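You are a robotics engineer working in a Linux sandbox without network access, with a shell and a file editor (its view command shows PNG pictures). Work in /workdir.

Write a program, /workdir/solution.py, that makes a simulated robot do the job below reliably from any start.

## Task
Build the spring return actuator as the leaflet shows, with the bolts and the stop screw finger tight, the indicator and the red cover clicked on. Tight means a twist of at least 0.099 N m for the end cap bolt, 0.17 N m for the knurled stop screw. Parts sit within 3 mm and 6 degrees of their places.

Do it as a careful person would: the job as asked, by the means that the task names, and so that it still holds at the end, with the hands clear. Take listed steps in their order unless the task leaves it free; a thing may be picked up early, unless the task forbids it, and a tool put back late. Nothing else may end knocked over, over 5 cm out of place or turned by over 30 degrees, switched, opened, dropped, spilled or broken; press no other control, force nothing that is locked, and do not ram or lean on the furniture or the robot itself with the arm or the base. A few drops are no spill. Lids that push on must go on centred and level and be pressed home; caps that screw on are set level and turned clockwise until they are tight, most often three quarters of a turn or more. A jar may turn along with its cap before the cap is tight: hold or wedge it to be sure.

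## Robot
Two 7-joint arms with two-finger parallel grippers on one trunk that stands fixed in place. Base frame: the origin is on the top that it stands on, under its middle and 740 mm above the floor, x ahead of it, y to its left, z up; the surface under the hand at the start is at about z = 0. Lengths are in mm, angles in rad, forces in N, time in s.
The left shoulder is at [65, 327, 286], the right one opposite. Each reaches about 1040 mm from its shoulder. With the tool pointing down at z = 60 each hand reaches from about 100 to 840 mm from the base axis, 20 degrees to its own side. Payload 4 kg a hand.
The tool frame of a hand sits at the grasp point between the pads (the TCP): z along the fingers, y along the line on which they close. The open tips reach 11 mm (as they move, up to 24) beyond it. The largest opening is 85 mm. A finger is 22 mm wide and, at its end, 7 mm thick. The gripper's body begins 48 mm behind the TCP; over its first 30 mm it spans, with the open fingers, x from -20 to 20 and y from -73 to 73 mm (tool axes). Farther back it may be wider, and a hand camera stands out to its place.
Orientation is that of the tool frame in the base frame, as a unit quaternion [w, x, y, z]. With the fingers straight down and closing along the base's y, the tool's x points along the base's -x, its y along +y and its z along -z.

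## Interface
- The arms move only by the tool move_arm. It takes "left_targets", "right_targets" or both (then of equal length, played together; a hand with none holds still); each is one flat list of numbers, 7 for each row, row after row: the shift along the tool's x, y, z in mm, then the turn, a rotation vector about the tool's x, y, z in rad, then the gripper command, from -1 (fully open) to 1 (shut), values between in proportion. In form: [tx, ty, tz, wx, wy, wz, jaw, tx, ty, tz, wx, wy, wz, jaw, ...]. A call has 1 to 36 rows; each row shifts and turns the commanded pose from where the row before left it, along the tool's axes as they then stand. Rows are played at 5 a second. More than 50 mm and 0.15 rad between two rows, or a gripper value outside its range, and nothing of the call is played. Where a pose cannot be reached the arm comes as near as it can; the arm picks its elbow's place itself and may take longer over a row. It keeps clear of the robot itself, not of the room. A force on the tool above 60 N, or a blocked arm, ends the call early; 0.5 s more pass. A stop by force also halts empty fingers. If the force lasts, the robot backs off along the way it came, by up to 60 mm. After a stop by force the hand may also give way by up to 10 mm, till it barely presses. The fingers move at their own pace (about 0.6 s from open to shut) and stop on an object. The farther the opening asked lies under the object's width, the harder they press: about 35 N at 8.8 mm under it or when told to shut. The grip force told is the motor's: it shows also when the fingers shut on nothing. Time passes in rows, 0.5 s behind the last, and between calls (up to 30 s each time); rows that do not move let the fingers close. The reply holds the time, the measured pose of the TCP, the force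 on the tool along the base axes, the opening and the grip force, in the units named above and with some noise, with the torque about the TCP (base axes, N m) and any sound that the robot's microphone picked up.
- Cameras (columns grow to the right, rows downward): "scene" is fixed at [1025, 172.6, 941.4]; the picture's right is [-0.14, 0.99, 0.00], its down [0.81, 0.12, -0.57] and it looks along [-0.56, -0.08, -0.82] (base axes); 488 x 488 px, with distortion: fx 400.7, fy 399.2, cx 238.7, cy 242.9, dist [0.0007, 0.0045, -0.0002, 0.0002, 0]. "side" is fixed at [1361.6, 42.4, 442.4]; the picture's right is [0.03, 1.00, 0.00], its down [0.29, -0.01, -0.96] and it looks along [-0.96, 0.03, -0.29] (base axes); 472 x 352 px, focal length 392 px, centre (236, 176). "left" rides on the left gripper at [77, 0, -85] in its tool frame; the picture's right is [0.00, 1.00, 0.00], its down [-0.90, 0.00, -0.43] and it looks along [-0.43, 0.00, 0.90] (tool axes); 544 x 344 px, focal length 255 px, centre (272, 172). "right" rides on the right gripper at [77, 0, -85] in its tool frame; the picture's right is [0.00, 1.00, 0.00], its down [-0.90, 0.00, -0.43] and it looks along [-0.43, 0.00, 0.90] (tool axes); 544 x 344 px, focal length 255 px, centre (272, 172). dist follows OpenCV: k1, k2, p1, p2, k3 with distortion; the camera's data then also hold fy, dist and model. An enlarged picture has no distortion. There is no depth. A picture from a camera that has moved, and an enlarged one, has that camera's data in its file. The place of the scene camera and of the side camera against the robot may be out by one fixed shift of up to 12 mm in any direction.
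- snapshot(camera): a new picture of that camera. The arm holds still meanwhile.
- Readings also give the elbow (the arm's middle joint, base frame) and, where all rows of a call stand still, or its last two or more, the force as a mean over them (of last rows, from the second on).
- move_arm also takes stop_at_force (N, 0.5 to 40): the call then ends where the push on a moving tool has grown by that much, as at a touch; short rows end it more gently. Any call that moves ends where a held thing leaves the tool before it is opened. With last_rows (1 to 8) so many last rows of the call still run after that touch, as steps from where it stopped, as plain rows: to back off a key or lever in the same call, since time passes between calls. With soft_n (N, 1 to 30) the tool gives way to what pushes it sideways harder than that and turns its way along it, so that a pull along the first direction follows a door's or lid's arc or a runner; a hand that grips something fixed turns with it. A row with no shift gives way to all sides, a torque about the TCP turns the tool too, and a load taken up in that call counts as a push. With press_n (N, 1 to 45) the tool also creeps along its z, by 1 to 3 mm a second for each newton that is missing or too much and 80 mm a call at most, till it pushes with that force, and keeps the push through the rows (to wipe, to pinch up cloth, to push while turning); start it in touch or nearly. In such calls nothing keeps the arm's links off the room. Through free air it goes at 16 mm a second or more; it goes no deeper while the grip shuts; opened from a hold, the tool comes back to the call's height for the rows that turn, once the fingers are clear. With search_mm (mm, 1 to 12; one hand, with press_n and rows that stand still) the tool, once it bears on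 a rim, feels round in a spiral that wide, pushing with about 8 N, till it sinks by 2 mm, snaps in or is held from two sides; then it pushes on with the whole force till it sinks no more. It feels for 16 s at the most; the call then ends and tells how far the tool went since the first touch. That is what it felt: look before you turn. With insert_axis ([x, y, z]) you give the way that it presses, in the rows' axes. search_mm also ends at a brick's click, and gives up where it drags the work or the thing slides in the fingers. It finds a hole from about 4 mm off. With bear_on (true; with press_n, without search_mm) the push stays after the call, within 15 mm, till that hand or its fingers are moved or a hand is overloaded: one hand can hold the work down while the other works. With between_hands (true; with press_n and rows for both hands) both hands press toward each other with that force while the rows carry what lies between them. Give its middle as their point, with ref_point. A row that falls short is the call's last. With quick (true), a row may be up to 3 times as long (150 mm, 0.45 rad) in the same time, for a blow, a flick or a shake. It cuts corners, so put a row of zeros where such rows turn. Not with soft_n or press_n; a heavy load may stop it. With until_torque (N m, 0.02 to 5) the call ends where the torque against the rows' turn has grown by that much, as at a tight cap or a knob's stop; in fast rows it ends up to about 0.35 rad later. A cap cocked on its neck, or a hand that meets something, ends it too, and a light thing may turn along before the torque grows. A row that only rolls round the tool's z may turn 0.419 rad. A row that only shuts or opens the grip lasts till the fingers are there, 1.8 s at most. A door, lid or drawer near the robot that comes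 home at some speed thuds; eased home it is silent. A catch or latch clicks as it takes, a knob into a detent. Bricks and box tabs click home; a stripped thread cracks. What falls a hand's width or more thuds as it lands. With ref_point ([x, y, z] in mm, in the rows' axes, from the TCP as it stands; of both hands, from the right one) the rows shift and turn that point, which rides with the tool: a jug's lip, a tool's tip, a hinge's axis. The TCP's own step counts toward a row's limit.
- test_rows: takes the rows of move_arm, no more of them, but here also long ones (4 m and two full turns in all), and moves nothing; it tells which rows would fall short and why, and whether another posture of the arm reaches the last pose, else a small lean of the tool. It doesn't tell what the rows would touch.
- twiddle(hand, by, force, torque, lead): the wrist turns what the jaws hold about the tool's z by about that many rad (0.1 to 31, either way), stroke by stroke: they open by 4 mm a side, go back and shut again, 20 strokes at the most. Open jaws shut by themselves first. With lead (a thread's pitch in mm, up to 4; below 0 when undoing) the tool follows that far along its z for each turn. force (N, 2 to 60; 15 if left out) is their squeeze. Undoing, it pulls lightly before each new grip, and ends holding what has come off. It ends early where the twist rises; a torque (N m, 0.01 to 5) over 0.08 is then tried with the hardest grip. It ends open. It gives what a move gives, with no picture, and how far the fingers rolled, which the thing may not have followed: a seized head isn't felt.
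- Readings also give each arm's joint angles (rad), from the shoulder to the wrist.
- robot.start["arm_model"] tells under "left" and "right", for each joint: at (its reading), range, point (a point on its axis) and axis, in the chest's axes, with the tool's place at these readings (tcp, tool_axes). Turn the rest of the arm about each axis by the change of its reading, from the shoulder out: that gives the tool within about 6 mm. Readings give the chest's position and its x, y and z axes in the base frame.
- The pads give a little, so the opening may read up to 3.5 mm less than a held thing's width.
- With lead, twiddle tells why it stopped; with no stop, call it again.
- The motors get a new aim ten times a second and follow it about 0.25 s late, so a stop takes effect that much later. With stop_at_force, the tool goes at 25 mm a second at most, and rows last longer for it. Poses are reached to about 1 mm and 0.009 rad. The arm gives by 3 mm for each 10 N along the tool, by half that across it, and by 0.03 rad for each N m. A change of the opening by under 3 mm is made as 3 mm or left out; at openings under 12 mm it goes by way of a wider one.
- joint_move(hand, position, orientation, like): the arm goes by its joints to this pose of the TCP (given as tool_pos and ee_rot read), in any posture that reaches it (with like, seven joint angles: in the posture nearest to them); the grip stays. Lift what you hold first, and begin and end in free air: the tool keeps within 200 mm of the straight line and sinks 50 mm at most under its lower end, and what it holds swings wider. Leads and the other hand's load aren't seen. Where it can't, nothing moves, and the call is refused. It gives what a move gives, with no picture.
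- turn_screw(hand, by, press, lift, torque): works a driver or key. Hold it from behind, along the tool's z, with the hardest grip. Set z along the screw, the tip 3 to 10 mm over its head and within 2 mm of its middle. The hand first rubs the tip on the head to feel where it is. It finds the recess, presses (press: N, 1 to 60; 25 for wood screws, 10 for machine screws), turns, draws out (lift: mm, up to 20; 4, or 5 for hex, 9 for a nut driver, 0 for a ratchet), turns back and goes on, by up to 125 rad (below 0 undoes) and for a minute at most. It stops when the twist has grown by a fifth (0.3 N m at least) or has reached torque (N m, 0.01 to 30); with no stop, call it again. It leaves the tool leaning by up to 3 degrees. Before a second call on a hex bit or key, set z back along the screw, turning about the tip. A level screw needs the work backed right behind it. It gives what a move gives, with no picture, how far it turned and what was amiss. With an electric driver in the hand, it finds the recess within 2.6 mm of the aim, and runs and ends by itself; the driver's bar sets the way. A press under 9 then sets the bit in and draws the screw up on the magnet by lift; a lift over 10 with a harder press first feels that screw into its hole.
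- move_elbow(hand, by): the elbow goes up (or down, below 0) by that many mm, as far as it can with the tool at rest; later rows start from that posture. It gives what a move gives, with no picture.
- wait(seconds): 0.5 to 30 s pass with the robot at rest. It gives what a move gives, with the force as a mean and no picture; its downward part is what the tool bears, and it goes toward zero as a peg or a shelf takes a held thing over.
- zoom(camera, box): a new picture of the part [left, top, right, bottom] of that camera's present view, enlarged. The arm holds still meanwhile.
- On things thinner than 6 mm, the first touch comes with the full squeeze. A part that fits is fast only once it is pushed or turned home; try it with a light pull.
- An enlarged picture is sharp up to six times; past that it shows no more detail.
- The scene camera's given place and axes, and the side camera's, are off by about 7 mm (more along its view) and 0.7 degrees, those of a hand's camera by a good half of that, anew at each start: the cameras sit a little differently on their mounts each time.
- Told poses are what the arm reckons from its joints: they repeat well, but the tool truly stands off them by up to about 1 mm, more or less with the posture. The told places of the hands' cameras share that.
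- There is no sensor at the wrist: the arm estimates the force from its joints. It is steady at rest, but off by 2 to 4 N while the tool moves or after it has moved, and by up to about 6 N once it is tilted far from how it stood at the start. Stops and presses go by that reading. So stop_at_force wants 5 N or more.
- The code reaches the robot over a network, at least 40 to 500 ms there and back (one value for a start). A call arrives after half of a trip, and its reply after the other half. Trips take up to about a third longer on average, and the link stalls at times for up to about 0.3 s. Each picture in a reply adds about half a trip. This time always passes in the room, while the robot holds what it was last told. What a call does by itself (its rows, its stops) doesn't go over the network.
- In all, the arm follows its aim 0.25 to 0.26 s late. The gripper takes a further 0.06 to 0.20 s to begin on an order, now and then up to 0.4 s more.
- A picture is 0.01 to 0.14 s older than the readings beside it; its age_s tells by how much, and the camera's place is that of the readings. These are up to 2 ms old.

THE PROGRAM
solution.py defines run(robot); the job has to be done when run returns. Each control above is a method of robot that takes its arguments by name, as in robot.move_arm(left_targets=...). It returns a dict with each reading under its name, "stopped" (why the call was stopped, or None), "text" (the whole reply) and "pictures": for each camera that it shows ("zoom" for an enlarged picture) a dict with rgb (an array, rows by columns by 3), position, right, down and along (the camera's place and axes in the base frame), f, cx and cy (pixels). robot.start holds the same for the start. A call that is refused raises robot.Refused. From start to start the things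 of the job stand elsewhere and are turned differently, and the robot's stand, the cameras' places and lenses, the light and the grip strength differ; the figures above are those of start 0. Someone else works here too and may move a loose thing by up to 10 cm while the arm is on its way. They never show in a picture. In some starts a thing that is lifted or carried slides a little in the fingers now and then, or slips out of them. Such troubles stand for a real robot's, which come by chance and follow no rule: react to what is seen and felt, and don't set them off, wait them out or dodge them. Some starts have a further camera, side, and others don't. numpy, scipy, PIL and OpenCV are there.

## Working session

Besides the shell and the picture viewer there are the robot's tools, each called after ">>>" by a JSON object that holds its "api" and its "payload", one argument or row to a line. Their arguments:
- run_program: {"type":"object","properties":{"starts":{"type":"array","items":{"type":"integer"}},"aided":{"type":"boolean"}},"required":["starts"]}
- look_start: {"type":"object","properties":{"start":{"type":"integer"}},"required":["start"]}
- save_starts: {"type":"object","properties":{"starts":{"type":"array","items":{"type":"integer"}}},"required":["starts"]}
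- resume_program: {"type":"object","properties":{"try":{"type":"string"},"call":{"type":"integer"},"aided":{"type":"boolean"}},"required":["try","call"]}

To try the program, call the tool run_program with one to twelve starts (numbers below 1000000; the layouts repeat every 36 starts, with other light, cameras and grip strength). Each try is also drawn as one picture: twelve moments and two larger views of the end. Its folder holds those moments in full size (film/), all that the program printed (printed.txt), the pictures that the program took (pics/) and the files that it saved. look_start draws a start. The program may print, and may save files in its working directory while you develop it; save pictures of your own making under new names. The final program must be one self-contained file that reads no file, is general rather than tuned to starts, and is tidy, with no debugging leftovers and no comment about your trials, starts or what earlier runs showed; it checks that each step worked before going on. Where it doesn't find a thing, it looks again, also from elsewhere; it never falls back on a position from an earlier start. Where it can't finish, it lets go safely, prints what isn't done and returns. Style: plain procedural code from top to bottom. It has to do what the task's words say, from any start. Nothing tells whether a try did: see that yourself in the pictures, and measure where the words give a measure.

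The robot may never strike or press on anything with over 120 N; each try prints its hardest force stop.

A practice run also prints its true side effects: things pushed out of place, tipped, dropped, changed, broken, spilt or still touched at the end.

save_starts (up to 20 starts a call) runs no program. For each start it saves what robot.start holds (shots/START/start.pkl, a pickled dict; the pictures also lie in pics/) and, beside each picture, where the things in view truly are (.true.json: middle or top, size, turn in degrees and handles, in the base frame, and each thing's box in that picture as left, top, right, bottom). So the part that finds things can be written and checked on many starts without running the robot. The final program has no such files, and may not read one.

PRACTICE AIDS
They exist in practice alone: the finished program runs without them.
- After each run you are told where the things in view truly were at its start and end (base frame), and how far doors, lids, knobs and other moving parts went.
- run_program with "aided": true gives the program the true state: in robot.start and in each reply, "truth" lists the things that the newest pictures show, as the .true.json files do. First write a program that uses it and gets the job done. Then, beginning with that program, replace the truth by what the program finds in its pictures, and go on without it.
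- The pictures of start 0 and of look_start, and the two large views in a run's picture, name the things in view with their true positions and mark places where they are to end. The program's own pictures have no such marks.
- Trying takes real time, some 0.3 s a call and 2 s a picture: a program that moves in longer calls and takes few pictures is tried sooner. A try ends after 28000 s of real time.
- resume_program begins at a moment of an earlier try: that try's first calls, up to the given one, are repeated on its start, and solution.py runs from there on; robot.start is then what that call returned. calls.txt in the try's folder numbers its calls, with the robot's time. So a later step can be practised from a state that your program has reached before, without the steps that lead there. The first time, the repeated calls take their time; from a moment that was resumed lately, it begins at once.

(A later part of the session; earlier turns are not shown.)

```bash
cd /workdir; ls; wc -l src/*.py
```

```text
ana.py
cal0.npy
cal0.py
ed.py
exp
fake.py
lg.py
lib0.py
mk.sh
mont.py
nt.sh
off.py
pics
res.py
runs
shots
sol.py
solution.py
src
start0
t1.py
t2.py
t3.py
t4.py
t5.py
t6.py
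t7.py
t8.py
t9.py
tab.py
tf.py
tp.py
tq.py
tq2.py
truth.py
v
vw.py
  208 src/10_base.py
  210 src/20_shapes.py
  223 src/30_vision.py
  208 src/40_motion.py
  232 src/50_find.py
  250 src/55_look.py
  296 src/60_grasp.py
  336 src/70_steps.py
 1963 total
```

```bash
cd /workdir; cat src/10_base.py src/20_shapes.py
```

```text
import collections
import functools
import itertools

import cv2
import numpy as np
from scipy import ndimage
from scipy.optimize import least_squares
from scipy.spatial.transform import Rotation

# ---------------------------------------------------------------- geometry

EX, EY, EZ = np.eye(3)
S = {}  # what the program knows: newest readings, calibration, places of things


class Trouble(Exception):
    """A step that could not be done."""


class DeadEnd(Trouble):
    """A trouble that another try would not mend."""


def vec(*values):
    return np.array(values, float)


def unit(v):
    return np.asarray(v, float) / np.linalg.norm(v)


def turn(rotvec):
    return cv2.Rodrigues(np.asarray(rotvec, float))[0]


def rotvec(R):
    return Rotation.from_matrix(R).as_rotvec()


def about(axis, degrees):
    return turn(axis * np.radians(degrees))


def heading(degrees):
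    return about(EZ, degrees) @ EX


def azimuth(v):
    return np.degrees(np.arctan2(v[1], v[0]))


def angle_between(a, b):
    return np.degrees(np.arccos(np.clip(unit(a) @ unit(b), -1, 1)))


def wrap(angle, period=360.0):
    return (angle + period / 2) % period - period / 2


def frame(z, x):
    """Axes with the given z, and x as near the given one as can be."""
    z = unit(z)
    x = unit(x - z * (x @ z))
    return np.column_stack([x, np.cross(z, x), z])


def compose(a, b):
    return a[0] + a[1] @ b[0], a[1] @ b[1]


def inverse(a):
    return -a[1].T @ a[0], a[1].T


def moved(pose, shift):
    return pose[0] + shift, pose[1]


def tool_down(az, lean=0.0):
    """Fingers down, the camera's side towards az; a lean points the fingers away from that side."""
    return frame(-EZ, heading(az)) @ about(EY, -lean)


# ---------------------------------------------------------------- the arms

HAND, HELPER = "left", "right"  # one hand looks and carries; the other can push head-on at the side of the body
SHOULDER = {"left": vec(60, 330, 285.6), "right": vec(60, -330, 285.6)}
JOINT_SIGNS = {"left": vec(-1, 1, 1, 1, 1, 1, 1), "right": vec(1, 1, -1, 1, -1, 1, -1)}
JOINT_LIMITS = vec(3.054, 2.199, 3.054, 2.53, 3.054, 2.042, 3.054)
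UPPER_ARM, FOREARM, HAND_LENGTH = 420.8, 314.4, 309.5
CAMERA_PLACE, CAMERA_AXIS = vec(77, 0, -84), unit([-0.431, 0, 0.902])


def arm_points(hand, joints):
    """Elbow, wrist and tool pose at these joint angles."""
    R, reached = np.eye(3), [SHOULDER[hand]]
    for k, angle in enumerate(JOINT_SIGNS[hand] * joints):
        R = R @ turn((EY if k % 2 else EZ) * angle)
        if k % 2:
            reached.append(reached[-1] + R[:, 2] * (UPPER_ARM, FOREARM, HAND_LENGTH)[k // 2])
    return reached[1], reached[2], (reached[3], R @ about(EZ, 180))


def postures(hand, pose, swivels=(0, -15, 15, -30, 30, -45, 45, -60, 60)):
    """Elbow-up postures that reach a pose, as (cost, joint angles), best first."""
    span = pose[0] - pose[1][:, 2] * HAND_LENGTH - SHOULDER[hand]
    d = np.linalg.norm(span)
    if not 270 < d < UPPER_ARM + FOREARM - 8:
        return []
    along = (UPPER_ARM ** 2 - FOREARM ** 2 + d * d) / (2 * d)
    out = np.sqrt(UPPER_ARM ** 2 - along ** 2)
    up = frame(span, EZ)[:, 0]
    found = []
    for swivel in swivels:
        upper = span / d * along + about(span / d, swivel) @ up * out
        lean = np.arccos(upper[2] / UPPER_ARM)
        first = np.arctan2(upper[1], upper[0])
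        if upper[:2] @ span[:2] < 0:
            first, lean = wrap(first + np.pi, 2 * np.pi), -lean
        links = SHOULDER[hand] + np.concatenate([np.linspace(0, upper, 9), np.linspace(upper, span, 9)])
        to_trunk = np.hypot(links[:, 0], links[:, 1]).min()
        if to_trunk < 95 or ((links[:, 0] < 0) & (np.abs(links[:, 1]) < 100)).any():
            continue
        R = turn(EZ * first) @ turn(EY * lean)
        fore = R.T @ (span - upper)
        third, fourth = np.arctan2(fore[1], fore[0]), np.arccos(fore[2] / FOREARM)
        W = (R @ turn(EZ * third) @ turn(EY * fourth)).T @ pose[1] @ about(EZ, 180)
        joints = JOINT_SIGNS[hand] * vec(first, lean, third, fourth, np.arctan2(W[1, 2], W[0, 2]),
                                         np.arccos(np.clip(W[2, 2], -1, 1)), np.arctan2(W[2, 1], -W[2, 0]))
        room = JOINT_LIMITS - np.abs(joints)
        if room.min() > 0.06:
            cost = (swivel / 40) ** 2 + np.sum(np.maximum(0, 0.4 - room) ** 2) * 20 + max(0, 135 - to_trunk) / 12
            cost += 8 * max(0, 0.45 - joints[5]) + 8 * max(0, 0.55 - fourth)
            found.append((cost + 0.3 * joints[4] ** 2 + 0.12 * joints[6] ** 2, joints))
    return sorted(found, key=lambda entry: entry[0])


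def call(name, **arguments):
    reply = getattr(S["robot"], name)(**arguments)
    S["now"].update({key: value for key, value in reply.items() if key != "pictures"})
    S["heard"] += " ".join(row for row in reply["text"].splitlines() if row.startswith("heard"))
    return reply


def tool(hand):
    w, x, y, z = S["now"][hand + "_ee_rot"]
    return vec(*S["now"][hand + "_tool_pos"]), Rotation.from_quat([x, y, z, w]).as_matrix()


def opening(hand):
    return S["now"][hand + "_width"]


def force(hand):
    return vec(*S["now"][hand + "_ft_force"])


def joint_angles(hand):
    return vec(*S["now"][hand + "_joint angles"])


def tip_reach(width):
    """How far the finger tips stand beyond the TCP at an opening."""
    return np.sqrt(57.5 ** 2 - (width / 2 - 5.5) ** 2) - 33.0


def rows_between(start, end, step=45.0, twist=0.14):
    spin = rotvec(start[1].T @ end[1])
    n = int(max(1, np.ceil(np.linalg.norm(end[0] - start[0]) / step), np.ceil(np.linalg.norm(spin) / twist)))
    return [[*((start[1] @ turn(spin * k / n)).T @ (end[0] - start[0]) / n), *(spin / n)] for k in range(n)]


def play(hand, rows, **options):
    """Plays rows, and keeps track of the commanded pose."""
    for first in range(0, len(rows), 36):
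        some = rows[first:first + 36]
        flat = [float(value) for row in some for value in (*row, S["jaw"][hand])]
        reply = call("move_arm", **{hand + "_targets": flat}, **options)
        for row in some:
            S["aim"][hand] = compose(S["aim"][hand], (vec(*row[:3]), turn(row[3:])))
        if reply["stopped"] or "press_n" in options or "soft_n" in options:
            S["aim"][hand] = tool(hand)
        if reply["stopped"]:
            break
    return reply


def line(hand, *poses, step=45.0, **options):
    """Moves the tool in straight lines through the poses."""
    rows, here = [], S["aim"][hand]
    for pose in poses:
        rows += rows_between(here, pose, step)
        here = pose
    return play(hand, rows, **options)


def set_jaws(hand, width):
    """Drives the fingers to an opening; at 0 they grip with their whole force."""
    S["jaw"][hand] = float(np.clip(1 - 2 * width / 85, -1, 1))
    return play(hand, [[0] * 6])


def by_joints(hand, pose, joints):
    x, y, z, w = Rotation.from_matrix(pose[1]).as_quat().tolist()
    reply = call("joint_move", hand=hand, position=pose[0].tolist(), orientation=[w, x, y, z], like=joints.tolist())
    S["aim"][hand] = tool(hand) if reply["stopped"] else pose
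    return reply

# ---------------------------------------------------------------- shapes

def shape(steps=(), holes=(), boxes=(), rings=(), lines=(), solids=(), tube=None, core=(), halo=(), bevel=1.2,
          spacing=1.5):
    """A thing's solids and edges, in its own frame.

    Steps are cylinders (z0, z1, r) on the z axis, holes (x, y, z, r, +1 or -1 as they open up or down), boxes
    (low corner, high corner, corner radius), rings (z, r), and a tube is (r, thickness). Solids are further boxes
    that show no edges. Core points lie inside the thing's coloured bulk, halo points where its colour has ended.
    """
    circles, lines = [(0, 0, z, r) for z, r in rings], list(lines)
    for z0, z1, r in steps:
        for z, inward in ((z0, 1), (z1, -1)):
            wider = max((other[2] for other in steps if z in other[:2] and other[2] != r), default=0)
            if wider > r + 1:
                circles.append((0, 0, z, r))
            else:
                circles += [(0, 0, z + inward * bevel, r), (0, 0, z, r - bevel)]
    for x, y, z, r, facing in holes:
        circles += [(x, y, z, r + bevel * 0.85), (x, y, z - facing * bevel * 0.85, r)]
    for (x0, y0, z0), (x1, y1, z1), corner in boxes:
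        for z in (z0, z1) if z1 - z0 > 12 else (z1,):
            lines += [((x0 + corner, y, z), (x1 - corner, y, z)) for y in (y0, y1)]
            lines += [((x, y0 + corner, z), (x, y1 - corner, z)) for x in (x0, x1)]
        if corner == 0:
            lines += [((x, y, z0), (x, y, z1)) for x in (x0, x1) for y in (y0, y1)]
    points, tangents = [np.zeros((0, 3))], [np.zeros((0, 3))]
    for x, y, z, r in circles:
        a = np.linspace(0, 2 * np.pi, max(20, int(2 * np.pi * r / spacing)), endpoint=False)
        points.append(np.column_stack([x + r * np.cos(a), y + r * np.sin(a), np.full_like(a, z)]))
        tangents.append(np.column_stack([-np.sin(a), np.cos(a), 0 * a]))
    for a, b in lines:
        a, b = vec(*a), vec(*b)
        n = max(2, int(np.linalg.norm(b - a) / spacing))
        points.append(a + np.outer((np.arange(n) + 0.5) / n, b - a))
        tangents.append(np.tile(unit(b - a), (n, 1)))
    form = {"points": np.concatenate(points), "tangents": np.concatenate(tangents), "steps": list(steps),
            "holes": list(holes), "boxes": [(vec(*box[0]), vec(*box[1])) for box in (*boxes, *solids)],
            "tube": tube, "core": vec(*core), "halo": vec(*halo).reshape(-1, 3), "bevel": bevel, "spacing": spacing}
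    form["skin"] = np.concatenate([form["points"], circle(tube[0], 90) if tube else np.zeros((0, 3))])
    form["hulls"] = [np.concatenate([circle(r, 16, z0), circle(r, 16, z1)]) for z0, z1, r in steps]
    form["hulls"] += [np.array(list(itertools.product(*zip(lo, hi)))) for lo, hi in form["boxes"]]
    form["corners"] = np.concatenate(form["hulls"] or [form["skin"] - tube[1] / 2 * EZ])
    form["size"] = np.linalg.norm(form["corners"], axis=1).max() + 3
    form["middle"] = (form["corners"].min(0) + form["corners"].max(0)) / 2
    form["radius"] = np.linalg.norm(form["corners"] - form["middle"], axis=1).max()
    return form


def circle(r, n, z=0.0, first=0.0):
    return np.array([r * heading(first + 360 * k / n) + z * EZ for k in range(n)])


def box_distance(over):
    """Distance from a box, given by how much a point overshoots it along each axis."""
    return np.linalg.norm(np.maximum(over, 0), axis=-1) + np.minimum(over.max(-1), 0)


def distance(form, pose, X):
    """How far points lie from the solids of a thing (below 0 inside them)."""
    P = (X - pose[0]) @ pose[1]
    out = np.hypot(P[..., 0], P[..., 1])
    gaps = [box_distance(np.stack([out - r, np.abs(P[..., 2] - (z0 + z1) / 2) - (z1 - z0) / 2], -1))
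            for z0, z1, r in form["steps"]]
    gaps += [box_distance(np.abs(P - (lo + hi) / 2) - (hi - lo) / 2) for lo, hi in form["boxes"]]
    if form["tube"]:
        gaps.append(np.hypot(out - form["tube"][0], P[..., 2]) - form["tube"][1] / 2)
    return np.min(gaps, axis=0)


def hidden(form, pose, X, eye):
    """Which of the points X the solids of a thing hide from the eye."""
    slack = 0.2 + 0.5 * form["bevel"]
    P = (X - pose[0]) @ pose[1]
    D = (eye - pose[0]) @ pose[1] - P
    D[np.abs(D) < 1e-9] = 1e-9
    hit = np.zeros(len(X), bool)
    a, b, c = (D[:, :2] ** 2).sum(1), (P[:, :2] * D[:, :2]).sum(1), (P[:, :2] ** 2).sum(1)
    for z0, z1, r in form["steps"]:
        low, high = (z0 + 0.1 - P[:, 2]) / D[:, 2], (z1 - 0.1 - P[:, 2]) / D[:, 2]
        square = b * b - a * (c - (r - 0.1) ** 2)
        root = np.sqrt(np.maximum(square, 0))
        enter = np.maximum((-b - root) / a, np.minimum(low, high))
        leave = np.minimum((-b + root) / a, np.maximum(low, high))
        hit |= (square > 0) & ((np.minimum(leave, 1) - np.maximum(enter, 0)) * np.sqrt(a + D[:, 2] ** 2) > 2 * slack)
    for lo, hi in form["boxes"]:
        low, high = (lo + 0.1 - P) / D, (hi - 0.1 - P) / D
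        enter, leave = np.minimum(low, high).max(1), np.maximum(low, high).min(1)
        hit |= (np.minimum(leave, 1) - np.maximum(enter, 0)) * np.linalg.norm(D, axis=1) > 2 * slack
    return hit


def slab(length, width, height, corner=5):
    return (-length / 2, -width / 2, 0), (length / 2, width / 2, height), corner


def holder(length, width, height, walls=(), rails=()):
    """A dark plate that parts are laid out on."""
    rim = np.array([(x, y, 0) for x in (-1, -0.5, 0, 0.5, 1) for y in (-1, 0, 1) if 1 in (abs(x), abs(y))])
    inner, outer = (rim * (length / 2 + more, width / 2 + more, 0) + height * EZ for more in (-5, 6))
    return shape(boxes=[slab(length, width, height, 4), *walls], solids=rails, core=[*inner, height * EZ],
                 halo=outer, bevel=0.3, spacing=4.0)


def shaft(*heights):
    return [(0, 0, z) for z in heights]


# Each part's z points back out of the assembly. The body's x points at the upper rack, its -y out of the side hole.
BOLT_PLACES = circle(36 * np.sqrt(2), 4, first=45)
POCKETS = circle(25, 6)
HEXAGON = circle(7.5, 6, first=30)
BODY_TOP, CAP_TOP, SHAFT_HEIGHT = 150.0, 190.0, 100.0
# The light side faces of the open fingers' pads, in the tool frame.
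PAD_FACES = vec(*[[(11.4, side * y, z) for y, z in ((43.7, -26.9), (48.9, -26.9), (48.9, 7.4), (43.7, 7.4))]
                  for side in (-1, 1)])
FORMS = {
    "body": shape(boxes=[((-48, -48, 138), (48, 48, 150), 12)], solids=[((-48, -48, 0), (48, 48, 150))],
                  rings=[(154.8, 37.5), (155.1, 39.8)], holes=[(x, y, 150, 4.05, 1) for x, y, _ in BOLT_PLACES],
                  core=[*circle(44, 8, 150), *circle(47, 4, 150, 22), *circle(47, 4, 150, 68), *circle(58, 4, 150, 45)],
                  halo=[*circle(20, 8, 150), *circle(56, 4, 150)], bevel=0.05),
    "foot": shape(solids=[((-82, -67, 0), (82, 67, 10)), ((-72, -11, 0), (72, 11, 50))]
                  + [((x - 8, y - 8, 0), (x + 8, y + 8, 18)) for x in (-72, 72) for y in (-55, 55)]),
    "unseen": shape(solids=[((-200, -600, 0), (1000, 900, 270))]),
    "litter": shape(solids=[((-200, -600, 0), (1000, 900, 45))]),
    "leaflet": shape(boxes=[((-210, -150, -4), (210, 150, 0), 0)], solids=[((-218, -150, -200), (218, 150, -4))],
                     spacing=6.0, bevel=0.3,
                     core=[(x, y, 0) for x in range(-200, 201, 80) for y in (-140, -50, 50, 140)],
                     halo=[(x, -165, 0) for x in range(-200, 201, 80)]
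                     + [(x, y, 0) for x in (-225, 225) for y in (-120, -40, 40, 120)]),
    "tray": holder(224, 140, 6),
    "rack": holder(224, 40, 21),
    "spring plate": holder(132, 90, 10),
    "seal plate": holder(104, 104, 4, rails=[((x - 3, -48, 0), (x + 3, 48, 15)) for x in (-20, 20)]
                         + [((-48, y - 3, 0), (48, y + 3, 15)) for y in (-20, 20)]),
    "piston holder": holder(84, 92, 6, [((-30, y - 6, 0), (30, y + 6, 60), 0) for y in (-24, 24)]),
    "washer stand": holder(44, 44, 4, [((-4, -17, 0), (4, 17, 14), 0)]),
    "pads": shape(lines=[(face[k - 1], face[k]) for face in PAD_FACES for k in range(4)],
                  solids=[((0, 0, -60), (1, 1, -59))], spacing=0.7),
    "side hole": shape(solids=[((-1, -1, -9), (1, 1, -8))], holes=[(0, 0, 0, 13.3, 1)], bevel=1.0),
    "pinion": shape([(-61, -31, 8.8), (-31, -1, 13), (-1, 18, 12.85), (18, 51, 8.8), (51, 61, 5.7)],
                    core=shaft(-55, -45, -35, 5, 12, 25, 35, 45)),
    "bush": shape([(-11, 0.5, 12.9), (0.5, 11, 16.7)], [(0, 0, 11, 9.1, 1), (0, 0, -11, 9.1, -1)],
                  core=[*circle(13, 6, 6), *circle(11, 6, -5)]),
    "collar": shape([(-4, 4, 14.7)], [(0, 0, 4, 9.1, 1), (0, 0, -4, 9.1, -1)], core=circle(12, 10)),
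    "indicator": shape([(-8, 8, 18.7)], [(0, 0, -8, 6, -1)], core=circle(14, 10),
                       lines=[((-17, y, 8.2), (17, y, 8.2)) for y in (-2.75, 2.75)]),
    "piston": shape([(-16, 0, 37.1), (0, 16, 8)], [(x, y, 0, 8.5, 1) for x, y, _ in POCKETS],
                    [((16.6, -12.7, -66), (27, 12.7, -16), 0)], [(-8, 37.1), (-12, 37.1)], bevel=1.0, spacing=2.0,
                    core=[*circle(30, 6, -2, 30), *circle(14, 3, -2), (0, 0, 12), (22, 0, -35), (22, 0, -55)]),
    "piston rack": shape(boxes=[((16.6, -12.7, -66), (27, 12.7, -16), 0)], bevel=0.5),
    "piston disc": shape([(-16, 0, 37.1)]),
    "spring": shape([(-19, 19, 7.8)], rings=[(-15.5, 7.8), (15.5, 7.8)], core=[*shaft(-14, -9, -4, 1, 6), *circle(6, 4, -13)],
                    bevel=0.8),
    "seal": shape(tube=(42.6, 4.6), core=circle(42.6, 24), spacing=2.5),
    "end cap": shape([(36, 52, 14.8)], [(0, 0, 52, 11.2, 1), (0, 0, 50.5, 4.8, 1)]
                     + [(x, y, 36, 4.2, 1) for x, y, _ in BOLT_PLACES], [slab(96, 96, 36, 12)],
                     core=[*circle(25, 4, 34), *circle(43, 4, 34), *circle(48, 4, 34, 28), *circle(48, 4, 34, 62)],
                     spacing=2.0),
    "bolt": shape([(-50, 0, 3.6)], solids=[((-6.4, -3.7, 0), (6.4, 3.7, 10)), ((-3, -5.6, 0), (3, 5.6, 10))],
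                  lines=[(a + z * EZ, b + z * EZ) for a, b in zip(HEXAGON, np.roll(HEXAGON, 1, 0)) for z in (0, 10)]
                  + [(a, a + 10 * EZ) for a in HEXAGON], core=[*circle(3, 4, 8), (0, 0, 3)], bevel=0.5, spacing=1.2),
    "washer": shape([(-1.5, 1.5, 10.8)], [(0, 0, 1.5, 5.4, 1), (0, 0, -1.5, 5.4, -1)], core=circle(8, 10), bevel=0.3),
    "stop screw": shape([(-29, 0, 4.7), (0, 12.6, 10.8)], core=[*shaft(-24, -16, -8), *circle(6, 5, 6)], bevel=0.8),
    "cover": shape([(0, 13.7, 14)], rings=[(15.1, 12.5)], core=[*circle(8, 6, 9), (0, 0, 9)], bevel=0.3),
}
BAR_MARKS = vec(*[(x, y, 8) for x in (-15, -12, -9, 9, 12, 15) for y in (-1.5, 0, 1.5)])

# Colours as (red over green, blue over green, tolerance, least and most brightness): logarithms, with the bench's
# own colour taken as BENCH_COLOUR.
BENCH_COLOUR = vec(150, 120, 90)
COLOURS = {"dark": (0.05, -0.04, 0.14, -9, 0.05), "black": (0.05, -0.1, 0.4, -9, -0.4),
           "metal": (0.05, -0.06, 0.14, -0.05, 9),
           "white": (0.05, -0.1, 0.16, 0.3, 9), "brass": (0.24, -0.76, 0.2, -9, 9), "yellow": (0.08, -0.93, 0.3, 0.15, 9),
           "copper": (0.48, -0.4, 0.13, -9, 9), "orange": (0.66, -0.26, 0.2, -9, 9), "red": (0.95, -0.07, 0.3, -9, 9),
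           "blue": (-0.6, 0.36, 0.25, -0.15, 9)}


def tilted(tilt, spin=0.0):
    """The upward direction, in a thing's own frame, when its axis leans by so much."""
    return about(EZ, spin) @ about(EY, tilt) @ EZ


# For each kind: how many there are, its colour, and the turn about its axis after which it looks the same.
# Then the ways it can rest: which way is up, and how high its lowest point may be.
LOW = (0, 6)
KINDS = {
    "body": (1, "metal", 90, [(EZ, (0,))]),
    "leaflet": (1, "white", 360, [(tilted(58, 90), (-104,))]),
    "end cap": (1, "blue", 90, [(EZ, (0, 12)), (EX, (0,))]),
    "piston": (1, "metal", 360, [(tilted(45), LOW), (tilted(66, 90), (0,)), (tilted(66, -90), (0,)), (EZ, (7,)),
                                 (tilted(79, 180), (0,))]),
    "tray": (1, "dark", 180, [(EZ, (0,))]),
    "rack": (1, "dark", 180, [(EZ, (0,))]),
    "spring plate": (1, "dark", 180, [(EZ, (0,))]),
    "seal plate": (1, "dark", 90, [(EZ, (0,))]),
    "piston holder": (1, "dark", 180, [(EZ, (0,))]),
    "washer stand": (1, "dark", 180, [(EZ, (0,))]),
    "pinion": (1, "metal", 0, [(EX, LOW)]),
    "indicator": (1, "yellow", 180, [(EY, LOW), (EZ, LOW), (-EZ, LOW)]),
    "bush": (1, "white", 0, [(EX, LOW), (EZ, LOW), (-EZ, LOW)]),
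    "collar": (1, "brass", 0, [(EX, LOW), (EZ, LOW)]),
    "seal": (1, "orange", 0, [(EZ, (15, 6, 0))]),
    "cover": (1, "red", 0, [(EZ, LOW)]),
    "spring": (6, "red", 0, [(EZ, LOW), (EX, LOW)]),
    "washer": (1, "copper", 0, [(EZ, (14, 6, 0))]),
    "bolt": (4, "metal", 60, [(EZ, (4,)), (tilted(87), LOW)]),
    "stop screw": (1, "metal", 0, [(EX, LOW), (-EZ, LOW)]),
}
```

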